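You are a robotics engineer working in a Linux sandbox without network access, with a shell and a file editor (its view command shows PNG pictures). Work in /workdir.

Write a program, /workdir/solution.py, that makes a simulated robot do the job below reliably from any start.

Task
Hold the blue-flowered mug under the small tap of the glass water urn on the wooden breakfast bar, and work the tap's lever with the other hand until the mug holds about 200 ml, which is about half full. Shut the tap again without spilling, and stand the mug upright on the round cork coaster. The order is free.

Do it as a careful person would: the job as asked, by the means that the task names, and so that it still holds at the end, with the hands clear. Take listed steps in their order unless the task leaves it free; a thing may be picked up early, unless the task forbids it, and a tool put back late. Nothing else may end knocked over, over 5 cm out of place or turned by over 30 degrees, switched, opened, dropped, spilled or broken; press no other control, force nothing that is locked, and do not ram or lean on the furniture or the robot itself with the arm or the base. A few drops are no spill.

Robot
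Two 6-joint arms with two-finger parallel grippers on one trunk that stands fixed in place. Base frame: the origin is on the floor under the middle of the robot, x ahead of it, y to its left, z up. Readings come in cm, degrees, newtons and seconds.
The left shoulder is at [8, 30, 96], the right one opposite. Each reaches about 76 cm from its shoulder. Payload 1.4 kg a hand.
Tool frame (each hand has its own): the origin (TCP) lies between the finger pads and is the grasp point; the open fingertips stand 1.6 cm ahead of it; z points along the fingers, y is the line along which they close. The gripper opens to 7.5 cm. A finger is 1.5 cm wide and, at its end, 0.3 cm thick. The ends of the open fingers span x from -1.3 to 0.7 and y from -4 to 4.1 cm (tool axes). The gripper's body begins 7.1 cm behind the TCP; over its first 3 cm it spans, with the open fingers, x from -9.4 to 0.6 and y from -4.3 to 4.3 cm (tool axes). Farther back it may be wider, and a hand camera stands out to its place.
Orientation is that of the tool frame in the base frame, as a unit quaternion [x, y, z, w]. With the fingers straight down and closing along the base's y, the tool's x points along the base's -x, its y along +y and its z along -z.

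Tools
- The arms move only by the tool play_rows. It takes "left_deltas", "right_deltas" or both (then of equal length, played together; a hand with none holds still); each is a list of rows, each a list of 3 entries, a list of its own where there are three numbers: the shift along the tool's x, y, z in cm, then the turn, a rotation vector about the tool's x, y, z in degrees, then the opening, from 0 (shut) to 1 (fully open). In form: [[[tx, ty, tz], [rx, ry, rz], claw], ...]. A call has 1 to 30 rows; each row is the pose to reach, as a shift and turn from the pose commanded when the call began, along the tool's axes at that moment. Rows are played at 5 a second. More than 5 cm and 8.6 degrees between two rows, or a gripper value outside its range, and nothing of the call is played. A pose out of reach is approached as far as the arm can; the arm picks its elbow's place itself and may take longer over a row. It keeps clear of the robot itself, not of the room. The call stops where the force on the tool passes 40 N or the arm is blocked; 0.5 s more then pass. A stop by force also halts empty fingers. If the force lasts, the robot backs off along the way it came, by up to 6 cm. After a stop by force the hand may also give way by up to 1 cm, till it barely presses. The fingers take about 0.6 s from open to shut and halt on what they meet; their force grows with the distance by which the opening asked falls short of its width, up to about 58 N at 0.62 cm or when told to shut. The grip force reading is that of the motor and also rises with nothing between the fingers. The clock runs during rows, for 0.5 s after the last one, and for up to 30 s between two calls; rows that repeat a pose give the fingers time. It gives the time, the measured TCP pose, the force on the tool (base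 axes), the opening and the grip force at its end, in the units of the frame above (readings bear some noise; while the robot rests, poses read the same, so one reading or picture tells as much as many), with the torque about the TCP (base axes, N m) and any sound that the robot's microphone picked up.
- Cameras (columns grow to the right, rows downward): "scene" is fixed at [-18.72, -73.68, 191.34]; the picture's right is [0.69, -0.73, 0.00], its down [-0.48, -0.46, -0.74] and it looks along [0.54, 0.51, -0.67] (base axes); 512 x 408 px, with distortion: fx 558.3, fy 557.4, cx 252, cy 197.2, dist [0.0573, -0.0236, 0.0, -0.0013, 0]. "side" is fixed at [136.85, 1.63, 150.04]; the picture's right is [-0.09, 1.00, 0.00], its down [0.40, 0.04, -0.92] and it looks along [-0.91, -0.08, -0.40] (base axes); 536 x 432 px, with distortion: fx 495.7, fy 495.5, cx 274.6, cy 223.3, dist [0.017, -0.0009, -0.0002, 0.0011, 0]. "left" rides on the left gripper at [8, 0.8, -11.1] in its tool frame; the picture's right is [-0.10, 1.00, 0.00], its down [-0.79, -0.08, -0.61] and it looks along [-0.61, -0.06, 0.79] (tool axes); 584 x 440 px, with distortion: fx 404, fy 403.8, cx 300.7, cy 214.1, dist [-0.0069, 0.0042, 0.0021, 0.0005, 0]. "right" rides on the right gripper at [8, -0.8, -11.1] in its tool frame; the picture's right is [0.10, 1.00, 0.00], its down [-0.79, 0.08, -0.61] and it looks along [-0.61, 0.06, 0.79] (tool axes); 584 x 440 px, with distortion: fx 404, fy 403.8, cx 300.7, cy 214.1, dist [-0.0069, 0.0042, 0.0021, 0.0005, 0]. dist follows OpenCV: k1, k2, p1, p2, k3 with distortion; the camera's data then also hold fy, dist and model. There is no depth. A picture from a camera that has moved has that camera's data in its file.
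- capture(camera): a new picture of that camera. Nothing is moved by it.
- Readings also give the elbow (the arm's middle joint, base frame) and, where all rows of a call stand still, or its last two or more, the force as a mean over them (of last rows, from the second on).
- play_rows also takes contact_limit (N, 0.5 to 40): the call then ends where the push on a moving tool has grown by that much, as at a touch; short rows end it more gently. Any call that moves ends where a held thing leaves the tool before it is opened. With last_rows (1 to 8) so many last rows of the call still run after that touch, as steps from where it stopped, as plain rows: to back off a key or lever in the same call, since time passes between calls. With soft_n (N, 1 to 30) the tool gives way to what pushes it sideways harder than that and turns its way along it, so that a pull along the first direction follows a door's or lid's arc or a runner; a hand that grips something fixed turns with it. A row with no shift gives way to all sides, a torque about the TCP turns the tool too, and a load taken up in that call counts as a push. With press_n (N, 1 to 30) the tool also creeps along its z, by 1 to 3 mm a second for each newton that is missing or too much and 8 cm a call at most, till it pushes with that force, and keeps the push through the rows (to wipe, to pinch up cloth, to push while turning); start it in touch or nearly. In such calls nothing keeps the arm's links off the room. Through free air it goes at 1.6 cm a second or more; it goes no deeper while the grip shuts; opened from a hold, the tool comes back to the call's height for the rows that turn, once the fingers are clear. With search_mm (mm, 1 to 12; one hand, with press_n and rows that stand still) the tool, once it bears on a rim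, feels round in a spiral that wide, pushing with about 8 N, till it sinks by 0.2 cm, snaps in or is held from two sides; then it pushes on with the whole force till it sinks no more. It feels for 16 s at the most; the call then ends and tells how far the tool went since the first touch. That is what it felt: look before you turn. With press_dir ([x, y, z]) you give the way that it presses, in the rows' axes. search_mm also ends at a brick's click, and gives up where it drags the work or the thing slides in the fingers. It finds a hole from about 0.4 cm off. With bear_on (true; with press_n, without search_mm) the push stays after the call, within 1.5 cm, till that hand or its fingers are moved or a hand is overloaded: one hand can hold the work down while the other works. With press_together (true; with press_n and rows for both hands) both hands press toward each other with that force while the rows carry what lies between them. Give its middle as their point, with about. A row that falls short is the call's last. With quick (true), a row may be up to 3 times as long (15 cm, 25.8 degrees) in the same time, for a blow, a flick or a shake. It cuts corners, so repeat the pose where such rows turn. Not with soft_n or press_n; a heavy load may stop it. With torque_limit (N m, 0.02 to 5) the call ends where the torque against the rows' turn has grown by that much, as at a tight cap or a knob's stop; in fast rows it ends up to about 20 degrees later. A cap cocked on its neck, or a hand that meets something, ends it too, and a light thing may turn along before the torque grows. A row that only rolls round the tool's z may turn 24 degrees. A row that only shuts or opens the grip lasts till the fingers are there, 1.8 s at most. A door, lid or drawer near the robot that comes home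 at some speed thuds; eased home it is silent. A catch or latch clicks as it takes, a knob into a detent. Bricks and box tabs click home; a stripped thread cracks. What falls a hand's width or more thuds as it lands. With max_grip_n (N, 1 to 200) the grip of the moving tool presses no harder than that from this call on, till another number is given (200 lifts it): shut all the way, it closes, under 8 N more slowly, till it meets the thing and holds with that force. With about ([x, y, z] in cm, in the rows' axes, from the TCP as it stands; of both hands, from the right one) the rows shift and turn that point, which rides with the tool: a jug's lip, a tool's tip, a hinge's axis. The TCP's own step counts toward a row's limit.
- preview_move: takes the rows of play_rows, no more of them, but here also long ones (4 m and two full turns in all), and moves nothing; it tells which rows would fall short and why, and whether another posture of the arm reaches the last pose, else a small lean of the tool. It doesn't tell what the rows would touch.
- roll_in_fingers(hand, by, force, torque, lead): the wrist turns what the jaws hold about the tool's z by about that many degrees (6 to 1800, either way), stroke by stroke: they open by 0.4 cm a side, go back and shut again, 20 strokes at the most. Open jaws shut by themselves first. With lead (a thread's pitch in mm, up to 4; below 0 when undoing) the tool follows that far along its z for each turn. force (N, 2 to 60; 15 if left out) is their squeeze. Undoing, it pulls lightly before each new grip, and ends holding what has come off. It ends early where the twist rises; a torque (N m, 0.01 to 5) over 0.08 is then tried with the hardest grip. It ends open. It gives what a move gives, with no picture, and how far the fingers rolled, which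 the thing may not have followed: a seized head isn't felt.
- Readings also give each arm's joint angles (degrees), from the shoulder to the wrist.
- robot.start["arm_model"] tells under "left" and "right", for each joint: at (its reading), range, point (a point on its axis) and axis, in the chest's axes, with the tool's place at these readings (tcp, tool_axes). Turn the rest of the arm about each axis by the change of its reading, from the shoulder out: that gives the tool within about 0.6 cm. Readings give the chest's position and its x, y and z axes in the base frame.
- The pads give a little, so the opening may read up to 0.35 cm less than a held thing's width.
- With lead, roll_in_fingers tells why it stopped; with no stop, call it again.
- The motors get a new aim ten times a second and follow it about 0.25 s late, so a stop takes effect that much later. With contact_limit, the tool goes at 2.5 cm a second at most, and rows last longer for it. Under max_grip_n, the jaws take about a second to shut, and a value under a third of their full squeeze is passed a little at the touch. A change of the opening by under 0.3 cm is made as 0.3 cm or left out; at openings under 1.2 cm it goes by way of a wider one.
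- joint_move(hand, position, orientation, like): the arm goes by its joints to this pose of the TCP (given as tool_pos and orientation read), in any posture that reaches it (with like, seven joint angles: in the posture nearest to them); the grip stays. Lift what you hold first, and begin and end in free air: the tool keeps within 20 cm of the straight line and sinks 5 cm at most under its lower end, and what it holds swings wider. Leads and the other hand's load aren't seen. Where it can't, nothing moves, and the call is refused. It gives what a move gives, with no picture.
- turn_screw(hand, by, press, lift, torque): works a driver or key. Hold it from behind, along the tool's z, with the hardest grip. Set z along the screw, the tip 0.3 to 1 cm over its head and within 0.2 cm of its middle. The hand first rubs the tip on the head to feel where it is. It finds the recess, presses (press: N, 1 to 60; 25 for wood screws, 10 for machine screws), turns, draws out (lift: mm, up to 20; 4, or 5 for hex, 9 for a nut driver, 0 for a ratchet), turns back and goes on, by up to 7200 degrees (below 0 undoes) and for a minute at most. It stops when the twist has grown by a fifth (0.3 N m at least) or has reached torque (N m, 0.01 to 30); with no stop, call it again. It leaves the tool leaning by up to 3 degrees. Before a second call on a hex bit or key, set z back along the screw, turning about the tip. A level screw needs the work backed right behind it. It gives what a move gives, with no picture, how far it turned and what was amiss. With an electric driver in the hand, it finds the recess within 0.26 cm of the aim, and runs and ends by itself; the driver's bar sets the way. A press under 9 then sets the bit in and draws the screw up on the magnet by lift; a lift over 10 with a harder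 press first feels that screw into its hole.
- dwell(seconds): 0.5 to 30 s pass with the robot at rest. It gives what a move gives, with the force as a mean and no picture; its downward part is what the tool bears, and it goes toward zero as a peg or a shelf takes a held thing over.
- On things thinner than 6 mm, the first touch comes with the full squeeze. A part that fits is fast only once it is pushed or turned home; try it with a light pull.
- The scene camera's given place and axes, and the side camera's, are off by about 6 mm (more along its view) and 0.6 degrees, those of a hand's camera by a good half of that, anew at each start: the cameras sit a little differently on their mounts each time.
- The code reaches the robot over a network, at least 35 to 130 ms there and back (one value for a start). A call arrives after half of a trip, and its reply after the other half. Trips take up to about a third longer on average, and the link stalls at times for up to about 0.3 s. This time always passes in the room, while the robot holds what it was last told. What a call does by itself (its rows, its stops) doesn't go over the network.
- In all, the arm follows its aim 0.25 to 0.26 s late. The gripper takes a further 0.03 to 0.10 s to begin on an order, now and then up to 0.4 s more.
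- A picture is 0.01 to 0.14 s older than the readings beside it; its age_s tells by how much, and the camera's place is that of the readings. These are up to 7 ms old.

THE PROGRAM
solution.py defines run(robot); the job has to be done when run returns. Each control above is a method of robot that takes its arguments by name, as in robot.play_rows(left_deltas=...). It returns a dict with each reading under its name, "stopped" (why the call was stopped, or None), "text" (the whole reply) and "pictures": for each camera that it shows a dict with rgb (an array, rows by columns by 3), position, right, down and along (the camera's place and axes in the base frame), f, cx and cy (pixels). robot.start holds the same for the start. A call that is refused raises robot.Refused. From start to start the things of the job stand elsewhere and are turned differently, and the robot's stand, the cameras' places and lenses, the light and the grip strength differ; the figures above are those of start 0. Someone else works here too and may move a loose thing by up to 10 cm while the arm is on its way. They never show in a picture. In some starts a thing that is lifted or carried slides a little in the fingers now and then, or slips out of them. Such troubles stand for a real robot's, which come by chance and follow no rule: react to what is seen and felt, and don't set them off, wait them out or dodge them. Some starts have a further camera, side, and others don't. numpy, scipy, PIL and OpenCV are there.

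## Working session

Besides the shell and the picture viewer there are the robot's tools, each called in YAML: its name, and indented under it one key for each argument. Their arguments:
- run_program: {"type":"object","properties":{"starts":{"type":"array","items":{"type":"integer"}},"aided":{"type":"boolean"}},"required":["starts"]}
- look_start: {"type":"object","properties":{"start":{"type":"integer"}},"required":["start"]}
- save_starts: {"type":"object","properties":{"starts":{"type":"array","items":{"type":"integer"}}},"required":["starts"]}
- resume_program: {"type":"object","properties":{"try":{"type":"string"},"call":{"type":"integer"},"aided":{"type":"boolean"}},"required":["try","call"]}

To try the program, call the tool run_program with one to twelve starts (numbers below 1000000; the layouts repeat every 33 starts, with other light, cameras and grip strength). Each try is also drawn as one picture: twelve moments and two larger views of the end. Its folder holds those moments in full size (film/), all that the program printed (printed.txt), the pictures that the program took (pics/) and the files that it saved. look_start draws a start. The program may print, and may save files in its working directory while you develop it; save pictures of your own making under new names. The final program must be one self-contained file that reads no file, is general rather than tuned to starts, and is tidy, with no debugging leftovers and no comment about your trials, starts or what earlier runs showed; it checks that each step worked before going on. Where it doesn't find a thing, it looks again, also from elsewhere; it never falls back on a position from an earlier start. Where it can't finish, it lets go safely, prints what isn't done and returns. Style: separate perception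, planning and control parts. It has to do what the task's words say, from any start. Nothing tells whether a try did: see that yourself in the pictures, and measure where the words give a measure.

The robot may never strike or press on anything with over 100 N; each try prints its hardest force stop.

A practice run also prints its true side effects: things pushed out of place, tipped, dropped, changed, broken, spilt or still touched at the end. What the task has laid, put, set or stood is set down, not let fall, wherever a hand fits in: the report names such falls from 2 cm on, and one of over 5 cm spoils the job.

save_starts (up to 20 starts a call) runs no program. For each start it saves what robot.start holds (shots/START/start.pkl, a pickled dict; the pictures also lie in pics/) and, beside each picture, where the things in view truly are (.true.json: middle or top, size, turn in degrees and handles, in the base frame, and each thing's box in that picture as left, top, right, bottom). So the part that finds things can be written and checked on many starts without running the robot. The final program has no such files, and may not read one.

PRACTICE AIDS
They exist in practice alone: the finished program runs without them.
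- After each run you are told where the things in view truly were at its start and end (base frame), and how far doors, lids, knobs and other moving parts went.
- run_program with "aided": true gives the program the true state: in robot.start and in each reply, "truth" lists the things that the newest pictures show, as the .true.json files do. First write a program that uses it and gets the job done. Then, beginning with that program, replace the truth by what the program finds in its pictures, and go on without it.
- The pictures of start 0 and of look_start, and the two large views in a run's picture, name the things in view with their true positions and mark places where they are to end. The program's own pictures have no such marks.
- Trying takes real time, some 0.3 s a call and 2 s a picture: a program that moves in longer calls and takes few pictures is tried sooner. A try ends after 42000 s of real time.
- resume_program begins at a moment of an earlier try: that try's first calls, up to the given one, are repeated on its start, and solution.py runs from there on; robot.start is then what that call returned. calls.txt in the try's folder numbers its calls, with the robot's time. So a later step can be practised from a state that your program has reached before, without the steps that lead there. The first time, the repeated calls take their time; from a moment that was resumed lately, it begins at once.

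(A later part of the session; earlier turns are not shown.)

```bash
cd /workdir; wc -l src/*.py dev/log.py dev/mock.py dev/lib.py; cat src/10_geometry.py src/20_views.py src/25_rig.py
```

```text
  217 src/10_geometry.py
  197 src/20_views.py
  123 src/25_rig.py
  105 src/30_bar.py
  154 src/35_mug.py
   92 src/40_urn.py
  271 src/50_planning.py
  244 src/60_control.py
  178 src/65_mug_control.py
  122 src/67_tap_control.py
   32 src/70_job.py
   68 dev/log.py
   69 dev/mock.py
   66 dev/lib.py
 1938 total
"""Fill the mug at the urn's tap and stand it on the coaster.

Parts: geometry, perception, planning, control, and the job itself.
Lengths are in cm, angles in degrees, volumes in ml, all in the base frame.
"""
import itertools
from dataclasses import dataclass, replace

import cv2
import numpy as np
from scipy import ndimage, sparse
from scipy.optimize import least_squares
from scipy.sparse.csgraph import dijkstra
from scipy.spatial.distance import cdist
from scipy.spatial.transform import Rotation

SIDES = ("left", "right")
UP = np.array([0.0, 0.0, 1.0])


class Trouble(Exception):
    """A step of the job did not work."""


class NoWay(Trouble):
    """No move to some place could be planned."""


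# =====================================================================
# Geometry
# =====================================================================

def unit(v):
    return v / np.linalg.norm(v, axis=-1, keepdims=True)


def wrap(angle):
    return (angle + 180.0) % 360.0 - 180.0


def bearing(v):
    return float(np.degrees(np.arctan2(v[1], v[0])))


def level(angle):
    """Level unit vector(s) with the given bearing."""
    a = np.radians(angle)
    return np.stack([np.cos(a), np.sin(a), np.zeros_like(a)], -1)


def turn(axis, angle):
    """Rotation matrix (or matrices) about the axis numbered 0, 1 or 2."""
    a = np.radians(angle)
    i, j = (axis + 1) % 3, (axis + 2) % 3
    r = np.zeros(np.shape(a) + (3, 3))
    r[..., axis, axis] = 1.0
    r[..., i, i] = r[..., j, j] = np.cos(a)
    r[..., j, i] = np.sin(a)
    r[..., i, j] = -np.sin(a)
    return r


def frame(origin=(0.0, 0.0, 0.0), axes=np.eye(3)):
    """A pose (or poses) as a 4 x 4 matrix."""
    t = np.zeros(np.broadcast_shapes(np.shape(origin)[:-1], np.shape(axes)[:-2]) + (4, 4))
    t[..., :3, :3], t[..., :3, 3], t[..., 3, 3] = axes, origin, 1.0
    return t


def nudge(six):
    """The pose given by a rotation vector and a shift."""
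    return frame(six[3:], Rotation.from_rotvec(six[:3], degrees=True).as_matrix())


def inverse(t):
    return frame(-t[:3, :3].T @ t[:3, 3], t[:3, :3].T)


def carry(t, points):
    return np.asarray(points, float) @ t[:3, :3].T + t[:3, 3]


def shifted(t, by):
    return frame(t[..., :3, 3] + by, t[..., :3, :3])


def drawn_back(t, cm):
    return t @ frame((0, 0, -cm))


def grid(xs, ys):
    """A level sheet of points."""
    return np.stack(np.meshgrid(xs, ys, [0.0], indexing="ij"), -1)[:, :, 0]


def rotvec(r):
    return Rotation.from_matrix(r).as_rotvec(degrees=True)


def apart(a, b):
    """Distance and angle between two poses."""
    cosine = (np.trace(a[:3, :3].T @ b[:3, :3]) - 1) / 2
    return np.linalg.norm(a[:3, 3] - b[:3, 3]), np.degrees(np.arccos(np.clip(cosine, -1, 1)))


def between(a, b, cm, degrees):
    """Evenly spaced poses after a, up to b."""
    far, angle = apart(a, b)
    n = int(np.ceil(max(far / cm, angle / degrees, 1e-6)))
    swing = rotvec(a[:3, :3].T @ b[:3, :3])
    return [frame(a[:3, 3] + (b - a)[:3, 3] * s, a[:3, :3] @ Rotation.from_rotvec(swing * s, degrees=True).as_matrix())
            for s in np.arange(1, n + 1) / n]


def smoothed(corners, cm, degrees, width):
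    """Poses along a way through the corners, which are rounded over some rows; it begins and ends gently."""
    poses = [corners[0]] * width + [pose for a, b in zip(corners, corners[1:]) for pose in between(a, b, cm, degrees)]
    poses = ndimage.uniform_filter1d(np.array(poses + [corners[-1]] * (width // 2)), width, 0, mode="nearest")[width // 2 + 1:]
    return list(frame(poses[:, :3, 3], Rotation.from_matrix(poses[:, :3, :3]).as_matrix()))


def hand_axes(heading, pitch, roll=0.0):
    """Tool axes; pitch 0 is fingers down and 90 is level along the heading."""
    return turn(2, heading) @ turn(1, 180.0 - pitch) @ turn(2, roll)


class Arm:
    """Kinematics of one arm: yaw, shoulder, elbow, wrist pitch, wrist swing and roll."""

    STIFFNESS = np.array([140.0, 140.0, 140.0, 17.5, 17.5, 17.5])  # N cm per degree

    def __init__(self, start, side):
        model = start["arm_model"][side]
        chest = np.array(start["chest position"])
        point, axis = np.array(model["point"]) + chest, np.array(model["axis"])
        along = np.linalg.lstsq(np.c_[axis[6], -axis[5]], point[5] - point[6], rcond=None)[0][0]
        wrist = point[6] + along * axis[6]
        self.base = np.r_[point[0, :2], point[1, 2]]
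        self.jut = np.linalg.norm(point[1] - self.base)
        self.links = np.linalg.norm(np.diff([point[1], point[3], point[4], wrist], axis=0), axis=1)
        self.tool = np.array(model["tool_axes"]) @ (model["tcp"] + chest - wrist)
        first = self.joints(frame(model["tcp"] + chest, np.array(model["tool_axes"]).T))
        ranges, at = np.array(model["range"])[[0, 1, 3, 4, 5, 6]], np.array(model["at"])[[0, 1, 3, 4, 5, 6]]
        self.limits = ranges + (first - at)[:, None]
        for k in (0, 4, 5):
            self.limits[k] = np.array([-1, 1]) * np.abs(ranges[k] - (90 if k == 4 else 0)).min()
        self.offsets = np.zeros(6)  # true minus read joint angles
        self.bend = np.zeros(6)  # what a load adds to them

    def joints(self, pose):
        """Joint angles for a pose; out of reach, the elbow's angle turns negative."""
        r = pose[..., :3, :3]
        wrist = pose[..., :3, 3] - r @ self.tool - self.base
        yaw = np.degrees(np.arctan2(wrist[..., 1], wrist[..., 0]))
        r = turn(2, -yaw) @ r
        pitch = np.arctan2(r[..., 0, 2], r[..., 2, 2]) % (2 * np.pi)
        swing = np.arcsin(np.clip(r[..., 1, 2], -1, 1))
        roll = np.arctan2(r[..., 1, 0], r[..., 1, 1])
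        a, b, c = self.links
        out = np.hypot(wrist[..., 0], wrist[..., 1]) - self.jut - c * np.sin(pitch)
        high = wrist[..., 2] - c * np.cos(pitch)
        cosine = (out ** 2 + high ** 2 - a * a - b * b) / (2 * a * b)
        elbow, short = np.arccos(np.clip(cosine, -1, 1)), np.sqrt(2 * np.maximum(cosine - 1, 0))
        shoulder = np.arctan2(out, high) - np.arctan2(b * np.sin(elbow), a + b * np.cos(elbow))
        return np.stack([yaw, *np.degrees([shoulder, elbow - short, pitch - shoulder - elbow, swing, roll])], -1)

    def skeleton(self, q):
        """Shoulder, elbow, end of the forearm and middle of the wrist."""
        out = level(q[..., 0])
        points = [self.base + self.jut * out]
        for length, slope in zip(self.links, np.moveaxis(np.radians(np.cumsum(q[..., 1:4], -1)), -1, 0)):
            points.append(points[-1] + length * (np.sin(slope)[..., None] * out + np.cos(slope)[..., None] * UP))
        return np.stack(points, -2)

    def pose(self, q):
        r = turn(2, q[..., 0]) @ turn(1, q[..., 1:4].sum(-1)) @ turn(0, -q[..., 4]) @ turn(2, q[..., 5])
        return frame(self.skeleton(q)[..., -1, :] + r @ self.tool, r)

    def balls(self, q, gap):
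        """Centres and radii of balls that cover the fingers (the first six), the hand and the forearm."""
        hand = [(x, s * (gap / 2 + y), z, r) for x, y, z, r in ((0, 0, 0.7, 0.9), (-1, 0.2, -1.5, 1.6), (-2.2, 0.8, -4.6, 2.7))
                for s in (-1, 1)]
        hand += [(x, s * max(2.2, gap / 2), -8.0, 2.9) for x in (-2.2, -6.6) for s in (-1, 1)]
        hand = np.array(hand + [(8.6, 0, -11.9, 2.0), (4, 0, -12, 1.5), (-4.4, 0, -12, 3.6), (-4.4, 0, -16.6, 4.0)])
        pose, bones = self.pose(q), self.skeleton(q)
        elbow, end, wrist = (bones[..., k:k + 1, :] for k in (1, 2, 3))
        motor = wrist + 7.0 * np.cross(unit(wrist - end), level(q[..., :1] + 90))
        forearm = elbow + (end - elbow) * np.linspace(0, 1, 6)[:, None]
        centres = hand[:, :3] @ np.swapaxes(pose[..., :3, :3], -1, -2) + pose[..., None, :3, 3]
        return np.concatenate([centres, motor, forearm], -2), np.r_[hand[:, 3], 4.2, 6.0, np.full(5, 4.3)]

    def true(self, read):
        """The tool's true pose for one that is read."""
        q = self.joints(read)
        return self.pose(q + self.offsets + self.bend) @ inverse(self.pose(q)) @ read

    def as_read(self, q):
        """The pose to command for true joint angles, kept within the arm's reach."""
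        low = np.maximum(self.limits[:, 0] + 0.5, (-180, -180, 4, -180, -180, -180))
        return self.pose(np.clip(q - self.offsets - self.bend, low, self.limits[:, 1] - 0.5))

    def friction(self, q):
        """Degrees by which each joint trails its command."""
        stretch = np.hypot(*(self.skeleton(q)[-1] - self.base)[:2])
        return np.array([0.35, 0.017 * stretch, 0.55, 0.4, 0.4, 0.3])

    def sag(self, pose, weight, centre):
        """Joint angles to add to a command so that the arm bears a weight that acts at a point of the tool frame."""
        heights = (self.pose(self.joints(pose) + 0.01 * np.eye(7, 6, -1)) @ np.r_[centre, 1.0])[:, 2]
        return weight * (heights[1:] - heights[0]) / np.radians(0.01) / self.STIFFNESS

    def slack(self, q):
        """Degrees left to the nearest joint limit, to a stretched elbow or to a wrist right over the shoulder."""
        q = q - self.offsets
        room = np.minimum(q - self.limits[:, 0], self.limits[:, 1] - q).min(-1)
        out = np.linalg.norm((self.skeleton(q)[..., -1, :] - self.base)[..., :2], axis=-1)
        return np.minimum(np.minimum(room, (q[..., 2] - 8.0) / 2), 2 * (out - 7.0))


# =====================================================================
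# Perception: pictures and outlines
# =====================================================================

def read_pose(reading, side):
    return frame(reading[f"{side}_tool_pos"], Rotation.from_quat(reading[f"{side}_orientation"]).as_matrix())


def sample(image, pixels):
    """Interpolated values of an image at an array of pixels."""
    return ndimage.map_coordinates(image, [pixels[..., 1], pixels[..., 0]], order=1, mode="nearest")


def ramp(values, zero, one):
    return np.clip((values - zero) / (one - zero), 0, 1)


def gripper_hulls(gap):
    """Corners of convex parts that cover the fingers and the gripper's body, in the tool frame."""
    finger = np.array([(0.7, 0, 1.6), (-0.7, 0, 1.6), (0.7, 0.2, 1.6), (-2.6, 0, -1.0), (0.8, 0, -7.0),
                       (-6.3, 0, -7.0), (0.8, 2.6, -7.0), (0.8, 2.4, -5.6)]) + (0, gap / 2, 0)
    body = np.array(list(itertools.product((-9.4, 0.6), (-4.6, 4.6), (-6.9, -9.0))))
    return [finger, finger * (1, -1, 1), body]


class View:
    """A picture with the pose of the camera that took it."""

    def __init__(self, name, picture):
        self.name = name
        self.tool = self.gap = None
        self.rgb = np.ascontiguousarray(picture["rgb"])
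        axes = Rotation.from_matrix(np.c_[picture["right"], picture["down"], picture["along"]]).as_matrix()
        self.given = self.pose = frame(picture["position"], axes)
        self.lens = np.array([[picture["f"], 0, picture["cx"]], [0, picture.get("fy", picture["f"]), picture["cy"]], [0, 0, 1]])
        self.dist = np.array(picture.get("dist", np.zeros(5)), float)
        self.range = np.zeros(self.rgb.shape[:2], np.float32)
        self.range[2:-2, 2:-2] = np.inf
        logs = np.log(cv2.GaussianBlur(self.rgb.astype(np.float32), (0, 0), 0.7) + 20)
        self.light, self.blue = logs.mean(2), logs[..., 2]
        self.cool = logs[..., 2] - logs[..., 0]
        self.green = 2 * logs[..., 1] - logs[..., 0] - logs[..., 2]
        navy = ramp(ndimage.gaussian_filter(self.cool + 2 * self.green, 1.0), 0.25, 0.5) * ramp(self.light, 4.8, 4.5)
        self.china = ramp(self.cool, -0.42, -0.07) * (1 - navy)
        self.flowers = ramp(self.cool, 0.2, 0.4) * (1 - navy)

    @property
    def eye(self):
        return self.pose[:3, 3]

    def project(self, points):
        """Pixels of points; those behind the camera fall far outside the picture."""
        v = (np.asarray(points, float) - self.eye) @ self.pose[:3, :3]
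        depth = np.maximum(v[..., 2], 1e-3)
        x, y = np.clip(v[..., 0] / depth, -1.5, 1.5), np.clip(v[..., 1] / depth, -1.5, 1.5)
        k1, k2, p1, p2, k3 = self.dist
        r2 = np.minimum(x * x + y * y, 1.5)
        gain = 1 + r2 * (k1 + r2 * (k2 + r2 * k3))
        u = x * gain + 2 * p1 * x * y + p2 * (r2 + 2 * x * x)
        w = y * gain + p1 * (r2 + 2 * y * y) + 2 * p2 * x * y
        return np.stack([self.lens[0, 0] * u + self.lens[0, 2], self.lens[1, 1] * w + self.lens[1, 2]], -1)

    def sights(self, pixels):
        """Unit rays through pixels, in the camera's axes."""
        flat = cv2.undistortPoints(np.asarray(pixels, float).reshape(-1, 1, 2), self.lens, self.dist)[:, 0]
        return unit(np.c_[flat, np.ones(len(flat))])

    def locate(self, points):
        """Pixels of points, and which of them lie in the picture and are not hidden."""
        pixels = self.project(points)
        u, w = (np.clip(np.rint(pixels[..., k]), 0, self.range.shape[1 - k] - 1).astype(int) for k in (0, 1))
        return pixels, self.range[w, u] > np.linalg.norm(points - self.eye, axis=-1)

    def values(self, channel, points):
        """A channel's values at points, with 0 where they are not shown, and which are shown."""
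        pixels, shown = self.locate(points)
        return sample(getattr(self, channel), pixels) * shown, shown

    def shadow(self, corners, margin=1):
        """The pixels that a convex body covers."""
        mask = np.zeros(self.range.shape, np.uint8)
        hull = cv2.convexHull(np.rint(self.project(corners)).astype(np.int32))
        cv2.fillConvexPoly(mask, hull, 1)
        return cv2.polylines(mask, [hull], True, 1, margin) > 0

    def cover(self, corners, beyond, margin=3):
        """Notes that a convex body hides what lies beyond some distance."""
        if ((corners - self.eye) @ self.pose[:3, 2]).min() > 0.5:
            self.range[self.shadow(corners, margin) & (self.range > beyond)] = beyond

    def cover_balls(self, centres, radii):
        for centre, radius in zip(centres, radii):
            axes = np.linalg.svd((centre - self.eye)[None])[2][[1, 2, 0]]
            self.cover(centre + radius * level(np.arange(0, 360, 30)) @ axes, np.linalg.norm(centre - self.eye))


@dataclass
class Edges:
    """Points on an outline, its direction there, the way out of the thing, and which points can be seen."""
    points: np.ndarray
    along: np.ndarray
    out: np.ndarray
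    seen: np.ndarray

    @staticmethod
    def join(parts):
        return Edges(*(np.concatenate([getattr(p, name) for p in parts]) for name in ("points", "along", "out", "seen")))

    @staticmethod
    def line(a, b, out, count, seen=True):
        a, b = np.asarray(a, float), np.asarray(b, float)
        points = a + (b - a) * ((np.arange(count) + 0.5) / count)[:, None]
        return Edges(points, np.tile(unit(b - a), (count, 1)), np.tile(out, (count, 1)), np.full(count, seen))

    @staticmethod
    def ring(radius, height, bearings):
        out = level(bearings)
        return Edges(radius * out + height * UP, level(bearings + 90), out, np.ones(len(out), bool))

    @staticmethod
    def rod(a, b, radius, eye, count):
        """Both flanks of a round rod, as seen from the eye."""
        a, b = np.asarray(a, float), np.asarray(b, float)
        across = unit(np.cross(b - a, eye - a))
        return Edges.join([Edges.line(a + radius * out, b + radius * out, out, count) for out in (across, -across)])

    def moved(self, pose):
        return Edges(carry(pose, self.points), self.along @ pose[:3, :3].T, self.out @ pose[:3, :3].T, self.seen)


def edge_profiles(view, edges, contrast, steps):
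    """The outline's pixels, its outward normals, and the edge strength at steps of half a pixel along those."""
    pixels = view.project(edges.points)
    along = view.project(edges.points + 0.02 * edges.along) - pixels
    normals = unit(np.c_[along[:, 1], -along[:, 0]] + 1e-9)
    normals *= np.where(((view.project(edges.points + 0.02 * edges.out) - pixels) * normals).sum(1) < 0, -1, 1)[:, None]
    spots = pixels[:, None] + np.arange(steps[0] - 1, steps[-1] + 1.25, 0.5)[:, None] * normals[:, None]
    sideways = normals[:, None, ::-1] * (1, -1)

    def drop(channel):
        image = getattr(view, channel)
        profile = (sample(image, spots - sideways) + sample(image, spots + sideways)) / 2
        return profile[:, :-4] - profile[:, 4:]

    return pixels, normals, np.clip(contrast(drop), 0, 4)


def fit_outline(views, outline, contrast, spread, searched=(), reaches=(0.7, 0.5, 0.3, 0.2, 0.15), masked=True):
    """Adjusts parameters from zero till outline(parameters, view) lies on edges in the pictures.

    contrast(drop) rates an edge from drop(channel), a channel's fall on the way out; 1 is a clear edge.
    The searched parameters are first tried over twice their spread. The reaches are search widths in cm.
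    Returns the parameters, the share of the visible outline that lies on an edge, and how many of its points are visible.
    """
    spread = np.asarray(spread, float)

    def measure(x, reach):
        for view in views:
            edges = outline(x, view)
            seen = edges.seen & (view.locate(edges.points)[1] | (not masked))
            if seen.sum() >= 4:
                per_cm = view.lens[0, 0] / np.linalg.norm(edges.points[seen].mean(0) - view.eye)
                wide = int(np.clip(np.ceil(reach * per_cm), 3, 120))
                steps = np.arange(-wide, wide + 0.25, 0.5)
                pixels, normals, strength = edge_profiles(view, edges, contrast, steps)
                moves = [view.project(outline(x + 1e-3 * d, view).points) - pixels for d in np.diag(spread)]
                yield 1e3 * np.stack([(m * normals).sum(1) for m in moves], 1)[seen], steps, strength[seen], per_cm

    x = np.zeros(len(spread))
    if searched:
        trials = np.array(list(itertools.product(*(np.arange(-2, 2.1, 0.2) if k in searched else [0] for k in range(len(x))))))
        votes = -1.5 * (trials ** 2).sum(1)
        for slopes, steps, strength, per_cm in measure(x, 4.0):
            strength = ndimage.maximum_filter1d(np.minimum(strength, 1), 2 * int(0.25 * per_cm) + 3, 1)
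            index = np.clip(np.rint(2 * (slopes @ trials.T - steps[0])), 0, len(steps) - 1).astype(int)
            votes += np.take_along_axis(strength, index, 1).sum(0)
        x = trials[votes.argmax()] * spread
    share, count = 0.0, 0
    for reach in reaches:
        rows = []
        for slopes, steps, strength, per_cm in measure(x, reach):
            best = (np.sqrt(strength) * np.exp(-0.5 * (steps / steps[-1]) ** 2)).argmax(1)
            near = strength ** 2 * (np.abs(steps - steps[best, None]) <= 1.5) + 1e-9
            rows.append((slopes, (near * steps).sum(1) / near.sum(1), np.minimum(strength[np.arange(len(best)), best], 1),
                         np.full(len(best), max(0.25 * steps[-1], 0.06 * per_cm, 1.0))))
        if not rows:
            return x, 0.0, 0
        slopes, gaps, weights, scales = map(np.concatenate, zip(*rows))
        step = np.zeros(len(x))
        for widen in (3, 2, 1, 1, 1):
            w = weights / (1 + ((gaps - slopes @ step) / (scales * widen)) ** 2) ** 2 / (2 * scales) ** 2
            step = np.linalg.solve((slopes.T * w) @ slopes + np.eye(len(x)), slopes.T @ (w * gaps) - x / spread)
        x = x + step * spread
        share, count = float(np.mean(weights * (np.abs(gaps - slopes @ step) < 1.5 * scales))), len(gaps)
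    return x, share, count


# =====================================================================
# Perception: self-calibration
# =====================================================================

FINGER_BACK = np.array([(0.65, 0.0, 1.52), (0.65, 0.18, 1.52), (0.8, 0.36, 0.0), (0.8, 0.72, -1.7), (0.8, 1.56, -3.6)])
FINGER_EDGE = np.array([(-0.6, 0.0, 1.52), (-1.3, 0.0, 0.8), (-2.57, 0.0, -1.0), (-4.1, 0.0, -3.5)])


def finger_outline(gap):
    """The fingers' outline as the hand's own camera sees it, in the tool frame."""
    parts = [Edges.line(a, b, (0, 1, 0.5), 8) for a, b in zip(FINGER_BACK[1:], FINGER_BACK[2:])]
    parts += [Edges.line(a, b, (0, -1, 0), 8, seen=gap > 6) for a, b in zip(FINGER_EDGE, FINGER_EDGE[1:])]
    parts.append(Edges.line(FINGER_BACK[0], FINGER_BACK[1], (0, 0, 1), 3))
    finger = Edges.join(parts).moved(frame((0, gap / 2, 0)))
    return Edges.join([finger, finger.moved(np.diag([1.0, -1.0, 1.0, 1.0]))])


def matched_sights(views):
    """Rays to the same spots in pairs of views, as (first view, second view, rays, rays)."""
    sift = cv2.SIFT_create(1800, contrastThreshold=0.015, enable_precise_upscale=True)
    found = []
    for view in views:
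        mask = cv2.erode(np.isinf(view.range).astype(np.uint8), np.ones((15, 15), np.uint8))
        spots, codes = sift.detectAndCompute(cv2.cvtColor(view.rgb, cv2.COLOR_RGB2GRAY), mask)
        found.append((view.sights([s.pt for s in spots]), np.sqrt(codes / codes.sum(1, keepdims=True)))
                     if len(spots) > 20 else None)
    pairs = []
    for a, b in itertools.combinations([k for k, f in enumerate(found) if f], 2):
        if np.linalg.norm(views[a].eye - views[b].eye) < 2:
            continue
        alike = found[a][1] @ found[b][1].T
        best = alike.argmax(1)
        gaps = np.sqrt(np.maximum(2 - 2 * np.partition(alike, -2, axis=1)[:, -2:], 0))
        keep = (gaps[:, 1] < 0.78 * gaps[:, 0]) & (alike.argmax(0)[best] == np.arange(len(best)))
        first, second = found[a][0][keep], found[b][0][best[keep]]
        if len(first) < 12:
            continue
        _, agree = cv2.findEssentialMat(first[:, :2] / first[:, 2:], second[:, :2] / second[:, 2:], np.eye(3),
                                        cv2.RANSAC, 0.999, 0.003)
        if agree is not None and agree.sum() >= 11:
            pick = np.flatnonzero(agree)
            pick = pick[np.linspace(0, len(pick) - 1, min(len(pick), 80)).astype(int)]
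            pairs.append((a, b, first[pick], second[pick]))
    return pairs


class Rig:
    """The arms' joint offsets and the cameras' mounting errors, found from the robot's own pictures."""

    JOINT_SPREAD = (0.8, 0.5, 0.6, 3.0, 3.0, 4.0)
    HAND_SPREAD = (0.25, 0.25, 0.25, 0.2, 0.2, 0.4)
    FIXED_SPREAD = (0.4, 0.4, 0.4, 0.4, 0.4, 0.7)

    def __init__(self, start):
        self.arms = {side: Arm(start, side) for side in SIDES}
        self.mounts = {name: np.zeros(6) for name in start["pictures"]}
        self.seats = {side: inverse(read_pose(start, side)) @ View(side, start["pictures"][side]).given for side in SIDES}

    def camera(self, side):
        """The pose of a hand's camera in its tool frame."""
        return self.seats[side] @ nudge(self.mounts[side])

    def view(self, name, picture, gap=None):
        view = View(name, picture)
        if name in SIDES:
            view.tool, view.gap = view.given @ inverse(self.seats[name]), gap
        self.place(view)
        if name in SIDES:
            for part in gripper_hulls(gap):
                view.cover(carry(self.arms[name].true(view.tool), part), 0.0, 12)
        return view

    def place(self, view):
        if view.tool is None:
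            view.pose = view.given @ nudge(self.mounts[view.name])
        else:
            view.pose = self.arms[view.name].true(view.tool) @ self.camera(view.name)
        return view

    def see_fingers(self, side, views):
        """How far a hand's camera is shifted on its mount, from where it sees the fingers."""
        def outline(shift, view):
            edges = finger_outline(7.5 if view.gap > 6 else 0.0)
            return edges.moved(view.pose @ inverse(self.seats[side] @ frame(shift)))

        shift, share, _ = fit_outline([v for v in views if v.name == side], outline, lambda drop: -drop("light") / 0.25,
                                      self.HAND_SPREAD[3:], reaches=(0.8, 0.6, 0.4, 0.2, 0.1), masked=False)
        return shift if share > 0.25 else None

    def calibrate(self, views, pairs):
        """Fits the errors; returns how many matched spots of each hand's camera agree with the fit."""
        names = list(self.mounts)
        spread = np.concatenate([self.JOINT_SPREAD] * 2 + [self.HAND_SPREAD if n in SIDES else self.FIXED_SPREAD for n in names])
        a, b = (np.concatenate([[p[k]] * len(p[2]) for p in pairs]) for k in (0, 1))
        first, second = (np.vstack([p[k] for p in pairs]) for k in (2, 3))
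        shifts = {side: self.see_fingers(side, views) for side in SIDES}
        tips = {side: carry(inverse(self.seats[side] @ frame(shift)), (0, 0, 0))
                for side, shift in shifts.items() if shift is not None}

        def misses(x):
            x = x.reshape(-1, 6)
            for side, offsets in zip(SIDES, x):
                self.arms[side].offsets = offsets
            self.mounts = dict(zip(names, x[2:]))
            poses = np.array([self.place(view).pose for view in views])
            ra, rb = np.einsum("nij,nj->ni", poses[a, :3, :3], first), np.einsum("nij,nj->ni", poses[b, :3, :3], second)
            line = unit(poses[b, :3, 3] - poses[a, :3, 3])
            ca, cb = np.cross(line, ra), np.cross(line, rb)
            return 400 * (ca * rb).sum(1) / np.sqrt((ca * ca + cb * cb).sum(1) + 1e-6)

        def cost(x, scale):
            e = misses(x) / scale
            seen = [(inverse(self.camera(side))[:3, 3] - tip) / 0.03 for side, tip in tips.items()]
            return np.concatenate([0.3 * np.sign(e) * np.sqrt(np.log1p(e * e)), x / spread, *seen])

        x = np.zeros(len(spread))
        for scale in (16, 5, 1.5):
            x = least_squares(cost, x, args=(scale,), x_scale=spread, max_nfev=12).x
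        good = np.abs(misses(x)) < 2
        of = np.array([view.name for view in views])
        return {side: int((good & (of[a] == side) & (of[b] == side)).sum()) for side in SIDES}
```

```bash
cd /workdir; cat src/30_bar.py src/35_mug.py
```

```text
# =====================================================================
# Perception: the bar and the coaster
# =====================================================================

BAR_WIDTH = 56.0
COASTER_RADIUS, COASTER_HEIGHT = 4.55, 0.7


@dataclass
class Bar:
    """The bar's top. Its frame has x pointing out over the near end, y along that end, and z = 0 on the top."""
    pose: np.ndarray

    @property
    def top(self):
        return self.pose[2, 3]

    def inset(self, points):
        """How far inside the top's edges points lie."""
        local = carry(inverse(self.pose), points)
        return np.minimum(-local[..., 0], BAR_WIDTH / 2 - np.abs(local[..., 1]))

    def sheet(self, step, length=48.0):
        """Points that cover the near part of the top."""
        return carry(self.pose, grid(np.arange(-length, 0, step), np.arange(-BAR_WIDTH / 2, BAR_WIDTH / 2, step)))


def matched_spots(views, pairs):
    """Where the matched rays cross."""
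    spots = []
    for a, b, first, second in pairs:
        ra, rb = first @ views[a].pose[:3, :3].T, second @ views[b].pose[:3, :3].T
        normal, line = np.cross(ra, rb), views[b].eye - views[a].eye
        sine = np.linalg.norm(normal, axis=1) + 1e-9
        far = (np.cross(line, rb) * normal).sum(1) / sine ** 2
        spots.append((views[a].eye + far[:, None] * ra)[(sine > 0.15) & (np.abs(normal @ line) < 0.3 * sine) & (far > 10)])
    return np.vstack(spots)


def laid_flat(view, image, points):
    """An image's values at a sheet of points, and where the view shows them."""
    pixels, shown = view.locate(points)
    return cv2.remap(image, pixels.astype(np.float32), None, cv2.INTER_LINEAR), shown


def likeness(views, points, spots):
    """The share of the views in which points have the colour that the spots have there."""
    total = count = np.zeros(points.shape[:2])
    for view in views:
        tone = np.dstack([view.light / 0.35, view.cool / 0.12, view.green / 0.07])
        known, shown = laid_flat(view, tone, spots[None])
        if shown.sum() >= 20:
            found, seen = laid_flat(view, tone, points)
            total = total + seen * np.exp(-0.25 * ((found - np.median(known[shown], 0)) ** 2).sum(-1))
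            count = count + seen
    return total / np.maximum(count, 2)


def find_bar(views, pairs):
    """The bar's top is the level on which most matched spots lie, as far as it keeps their colour."""
    spots = matched_spots(views, pairs)
    spots = spots[(spots[:, 0] > 30) & (spots[:, 0] < 85) & (np.abs(spots[:, 1]) < 50) & (spots[:, 2] > 70)]
    near = np.abs(spots[:, None, 2] - spots[:, 2]) < 0.6
    if len(spots) == 0 or near.sum(1).max() < 40:
        return None
    spots = spots[near[near.sum(1).argmax()]]
    middle = np.median(spots, 0)
    steps = np.arange(-60, 60, 0.5)
    gain = likeness(views, middle + grid(steps, steps), spots) - 0.5
    best = (0.0, None)
    for heading in np.arange(110.0, 250.5, 1.0):
        cells = sample(gain.T, (grid(steps[20:-20], steps)[..., :2] @ turn(2, heading)[:2, :2].T + 60) * 2)
        sums = ndimage.uniform_filter1d(cells.cumsum(0), int(2 * BAR_WIDTH) + 1, 1, mode="nearest")
        sums[60:] -= 0.5 * sums[:-60].copy()
        end, across = np.unravel_index(sums.argmax(), sums.shape)
        if sums[end, across] > best[0]:
            best = (sums[end, across], frame(middle, turn(2, heading)) @ frame((steps[20 + end], steps[across], 0)))
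    return Bar(best[1]) if best[0] > 5 else None


def fit_coaster(views, place, spread=0.8):
    """The middle of the coaster's top, if it lies near the place."""
    rim = Edges.ring(COASTER_RADIUS, 0.0, np.arange(0, 360, 6.0))
    shift, share, seen = fit_outline(views, lambda x, view: rim.moved(frame(place + x)), lambda drop: drop("light") / 0.2,
                                     (spread, spread, 0.2), (0, 1))
    note("   fit_coaster", [v.name for v in views], shift, round(share, 2), seen)
    return place + shift if share > 0.35 and seen >= 20 else None


def find_coaster(views, bar):
    """The coaster is the light brown disc on the bar."""
    places = bar.sheet(0.7, 42.0) + COASTER_HEIGHT * UP
    around = level(np.arange(0, 360, 20.0))
    steps, count = 0.0, 0.0
    for view in views:
        inner, seen = view.values("light", places[:, :, None] + (COASTER_RADIUS - 0.9) * around)
        outer, too = view.values("light", places[:, :, None] + (COASTER_RADIUS + 1.1) * around)
        brown = view.values("china", places[:, :, None] + (COASTER_RADIUS - 0.9) * around)[0] < 0.75
        steps = steps + (seen & too) * np.where(brown, np.clip((inner - outer) / 0.2, -1, 1), -0.3)
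        count = count + (seen & too)
    scores = np.sort(steps / np.maximum(count, max(1, len(views) / 5)), -1)[..., :-3].mean(-1)
    note("   find_coaster", scores.max().round(2))
    return fit_coaster(views, places.reshape(-1, 3)[scores.argmax()]) if scores.max() > 0.35 else None


# =====================================================================
# Perception: the mug and the water in it
# =====================================================================

# The mug's frame has its origin in the middle of the foot and x towards the handle.
MUG_HEIGHT, MUG_FOOT, MUG_RIM, MUG_WALL, MUG_FLOOR = 10.0, 3.08, 4.22, 0.25, 0.65
HANDLE = np.array([(4.3, 0, 8.7), (5.9, 0, 9.15), (7.1, 0, 8.6), (7.75, 0, 7.2), (6.4, 0, 4.1), (3.8, 0, 2.5)])


def mug_radius(height):
    return MUG_FOOT + (MUG_RIM - MUG_FOOT) * height / MUG_HEIGHT


def mug_hull(pose):
    around = level(np.arange(0, 360, 15))
    return carry(pose, np.vstack([MUG_FOOT * around, MUG_RIM * around + MUG_HEIGHT * UP]))


def mug_outline(pose, view):
    """The silhouette of the mug's body."""
    eye = carry(inverse(pose), view.eye)
    facing = bearing(eye)
    half = np.degrees(np.arccos(np.clip(mug_radius(eye[2]) / np.hypot(*eye[:2]), -1, 1)))
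    arc = np.linspace(-0.95, 0.95, 20)
    flanks = [Edges.line(MUG_FOOT * out, MUG_RIM * out + MUG_HEIGHT * UP, out, 24)
              for out in level(facing + half * np.array([-1, 1]))]
    foot = Edges.ring(MUG_FOOT, 0.1, facing + arc * half)
    rim = Edges.ring(MUG_RIM, MUG_HEIGHT - 0.1, facing + (180 + arc * (180 - half) if eye[2] > MUG_HEIGHT else arc * half))
    return Edges.join(flanks + [replace(foot, out=foot.out - 2 * UP), replace(rim, out=rim.out + 3 * UP)]).moved(pose)


def mug_edge(drop):
    return (np.maximum(drop("china"), 0) + np.abs(drop("blue"))) / 0.6 + np.maximum(-drop("green"), 0) / 0.5


def fit_mug(views, pose, tilt=0.1, shift=1.0, height=0.4):
    """The mug's pose, if it is near the given one; its handle's bearing is left as it is."""
    def placed(x):
        return pose @ frame(5 * UP) @ nudge((x[0], x[1], 0, *x[2:])) @ frame(-5 * UP)

    x, share, seen = fit_outline(views, lambda x, view: mug_outline(placed(x), view), mug_edge,
                                 (tilt, tilt, shift, shift, height), (2, 3, 4))
    inside = carry(placed(x), 0.8 * mug_hull(frame()) * (1, 1, 0) + np.linspace(1, 9.8, 48)[:, None] * UP)
    china, shown = np.sum([view.values("china", inside) for view in views], (0, 2))
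    note("   fit_mug", [v.name for v in views] if len(views) < 4 else len(views), x, round(share, 2), seen, round(china / max(shown, 1), 2), shown)
    return placed(x) if share > 0.25 and seen >= 20 and china > 0.8 * shown else None


def mug_scores(view, places):
    """How much a view looks like the blue and white mug standing at each of the places."""
    toward = unit((view.eye - places) * (1, 1, 0))[..., None, :]
    across = np.cross(toward, UP)
    heights, offsets = (a.reshape(-1, 1) for a in np.meshgrid([1.5, 3.5, 5.5, 7.5, 9.0], [-0.65, 0.0, 0.65]))
    inside = places[..., None, :] + heights * UP + mug_radius(heights) * (offsets * across + 0.6 * toward)
    heights, offsets = (a.reshape(-1, 1) for a in np.meshgrid([0.5, 3.0, 5.5, 8.0], [-1.35, 1.35]))
    outside = places[..., None, :] + np.concatenate([heights * UP + mug_radius(heights) * offsets * across,
                                                     5.0 * toward + np.array([[-1.5], [1.5]]) * across], -2)
    china, shown = view.values("china", inside)
    beside, clear = view.values("china", outside)
    flowers = np.minimum(view.values("flowers", inside)[0].mean(-1) / 0.1, 1)
    return 2 * (china - 0.8 * shown).mean(-1) + (0.6 * clear - beside).mean(-1) + 0.4 * flowers


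def handle_scores(view, pose, bearings):
    """How much a view shows a handle at each of the bearings, which are counted from the pose's x."""
    line = np.vstack([np.linspace(a, b, 5, endpoint=False) for a, b in zip(HANDLE, HANDLE[1:])])
    points = carry(pose, line @ np.swapaxes(turn(2, bearings), 1, 2))
    across = unit(np.cross(np.gradient(points, axis=1), points - view.eye))
    middle, shown = view.values("china", points)
    beside_body = middle - 0.4 - 0.3 * sum(view.values("china", points + s * across)[0] for s in (-0.75, 0.75))
    light = [view.values("light", points + s * across)[0] for s in (-0.6, -0.15, 0.15, 0.6)]
    ridge = np.clip(np.minimum(light[1] - light[0], light[2] - light[3]) / 0.3, -0.3, 1) - view.values("flowers", points)[0]
    in_front = (points - pose[:3, 3]) @ unit((view.eye - pose[:3, 3]) * (1, 1, 0)) > 3
    over_body = sample(view.shadow(mug_hull(pose)).astype(np.float32), view.project(points)) > 0.5
    return (shown * np.where(over_body, 0.4 * in_front * ridge, beside_body)).mean(1)


def with_handle(views, pose, trust=0.0):
    """The mug's pose turned to where the views show its handle; trust is how much its present bearing counts."""
    bearings = np.arange(-180, 180, 2.0)
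    votes = trust * np.exp(-0.5 * (bearings / 15) ** 2)
    for view in views:
        own = fit_mug([view], pose, shift=0.4, height=0.3)
        if own is not None:
            votes += handle_scores(view, own, bearings)
    votes = ndimage.gaussian_filter1d(votes, 1.5, mode="wrap")
    best = bearings[votes.argmax()]
    note("   handle", best, votes.max().round(2), votes[np.abs(wrap(bearings - best)) > 25].max().round(2))
    sure = votes.max() > votes[np.abs(wrap(bearings - best)) > 25].max() + 0.08
    return pose @ frame(axes=turn(2, best)) if sure else None


def find_mug(views, bar):
    """The pose of the mug, wherever it stands on the bar."""
    places = bar.sheet(1.0, 42.0) + 0.3 * UP
    scores = sum(mug_scores(view, places) for view in views)
    note("   find_mug", scores.max().round(2))
    pose = fit_mug(views, frame(places.reshape(-1, 3)[scores.argmax()]), shift=1.5) if scores.max() > 0.7 else None
    return None if pose is None else with_handle(views, pose)


class Pattern:
    """The flowers on the near side of the mug, by which its slides in the fingers are followed."""

    SPREAD = np.array([4.0, 6.0, 4.0, 0.3, 0.2, 0.3])

    def __init__(self, view, mug):
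        heights = np.arange(0.8, 9.7, 0.25)[:, None, None]
        out = level(bearing(carry(inverse(mug), view.eye)) + np.arange(-60, 61, 4.0))
        points = mug_radius(heights) * out + heights * UP
        pixels, shown = view.locate(carry(mug, points))
        self.points, self.tones = points[shown], sample(cv2.GaussianBlur(view.flowers, (0, 0), 4), pixels[shown])

    def follow(self, view, mug, tool):
        """The mug's pose, if it has stayed near the given one in the tool's pinch."""
        image = cv2.GaussianBlur(view.flowers, (0, 0), 4)

        def placed(x):
            return tool @ nudge(x * self.SPREAD) @ inverse(tool) @ mug

        def tones(x):
            return sample(image, view.project(carry(placed(x), self.points)))

        x = least_squares(lambda x: np.r_[3 * (tones(x) - self.tones), x], np.zeros(6), loss="soft_l1", max_nfev=30).x
        alike = np.corrcoef(tones(x), self.tones)[0, 1]
        note("   pattern", x * self.SPREAD, round(alike, 2), len(self.points))
        return placed(x) if alike > 0.75 else None


def volume_at(height):
    """What the mug holds when the water stands at a height over its foot."""
    a, b = mug_radius(MUG_FLOOR) - MUG_WALL, mug_radius(height) - MUG_WALL
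    return np.pi / 3 * (height - MUG_FLOOR) * (a * a + a * b + b * b)


def water_in(view, pose):
    """The volume of water, from the dark, greenish line that its surface draws round the far inner wall."""
    eye = carry(inverse(pose), view.eye)
    heights = np.arange(1.5, 9.6, 0.05)
    out = level(bearing(eye) + 180 + np.linspace(-75, 75, 61))
    z = (heights[:, None] - (mug_radius(heights)[:, None] - MUG_WALL) * (out @ pose[2, :3]))[..., None]
    rings = (mug_radius(z) - MUG_WALL) * out + z * UP
    at_rim = rings + (eye - rings) * (MUG_HEIGHT - z) / (eye[2] - z)
    light, shown = view.values("light", carry(pose, rings))
    green = view.values("green", carry(pose, rings))[0]
    shown &= np.hypot(at_rim[..., 0], at_rim[..., 1]) < MUG_RIM - MUG_WALL - 0.2
    line = light[10:] + light[:-10] - 2 * light[5:-5] + 2 * (green[4:-6] - green[10:])
    shown = shown[10:] & shown[5:-5] & shown[:-10]
    strength = np.array([np.median(row[ok]) if ok.sum() >= 12 else 0.0 for row, ok in zip(line, shown)])
    clear = (strength == ndimage.maximum_filter1d(strength, 21)) & (strength > max(0.08, 0.55 * strength.max()))
    note("   water", [(round(h, 2), round(s, 2)) for h, s in zip(heights[5:-5].tolist(), strength.tolist()) if s > 0.04 and s == strength[np.abs(heights[5:-5] - h) < 0.5].max()], "lowest", heights[5:-5][shown.sum(1) >= 12][:1])
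    return float(volume_at(heights[5:-5][clear][-1] + 0.1)) if clear.any() else None
```

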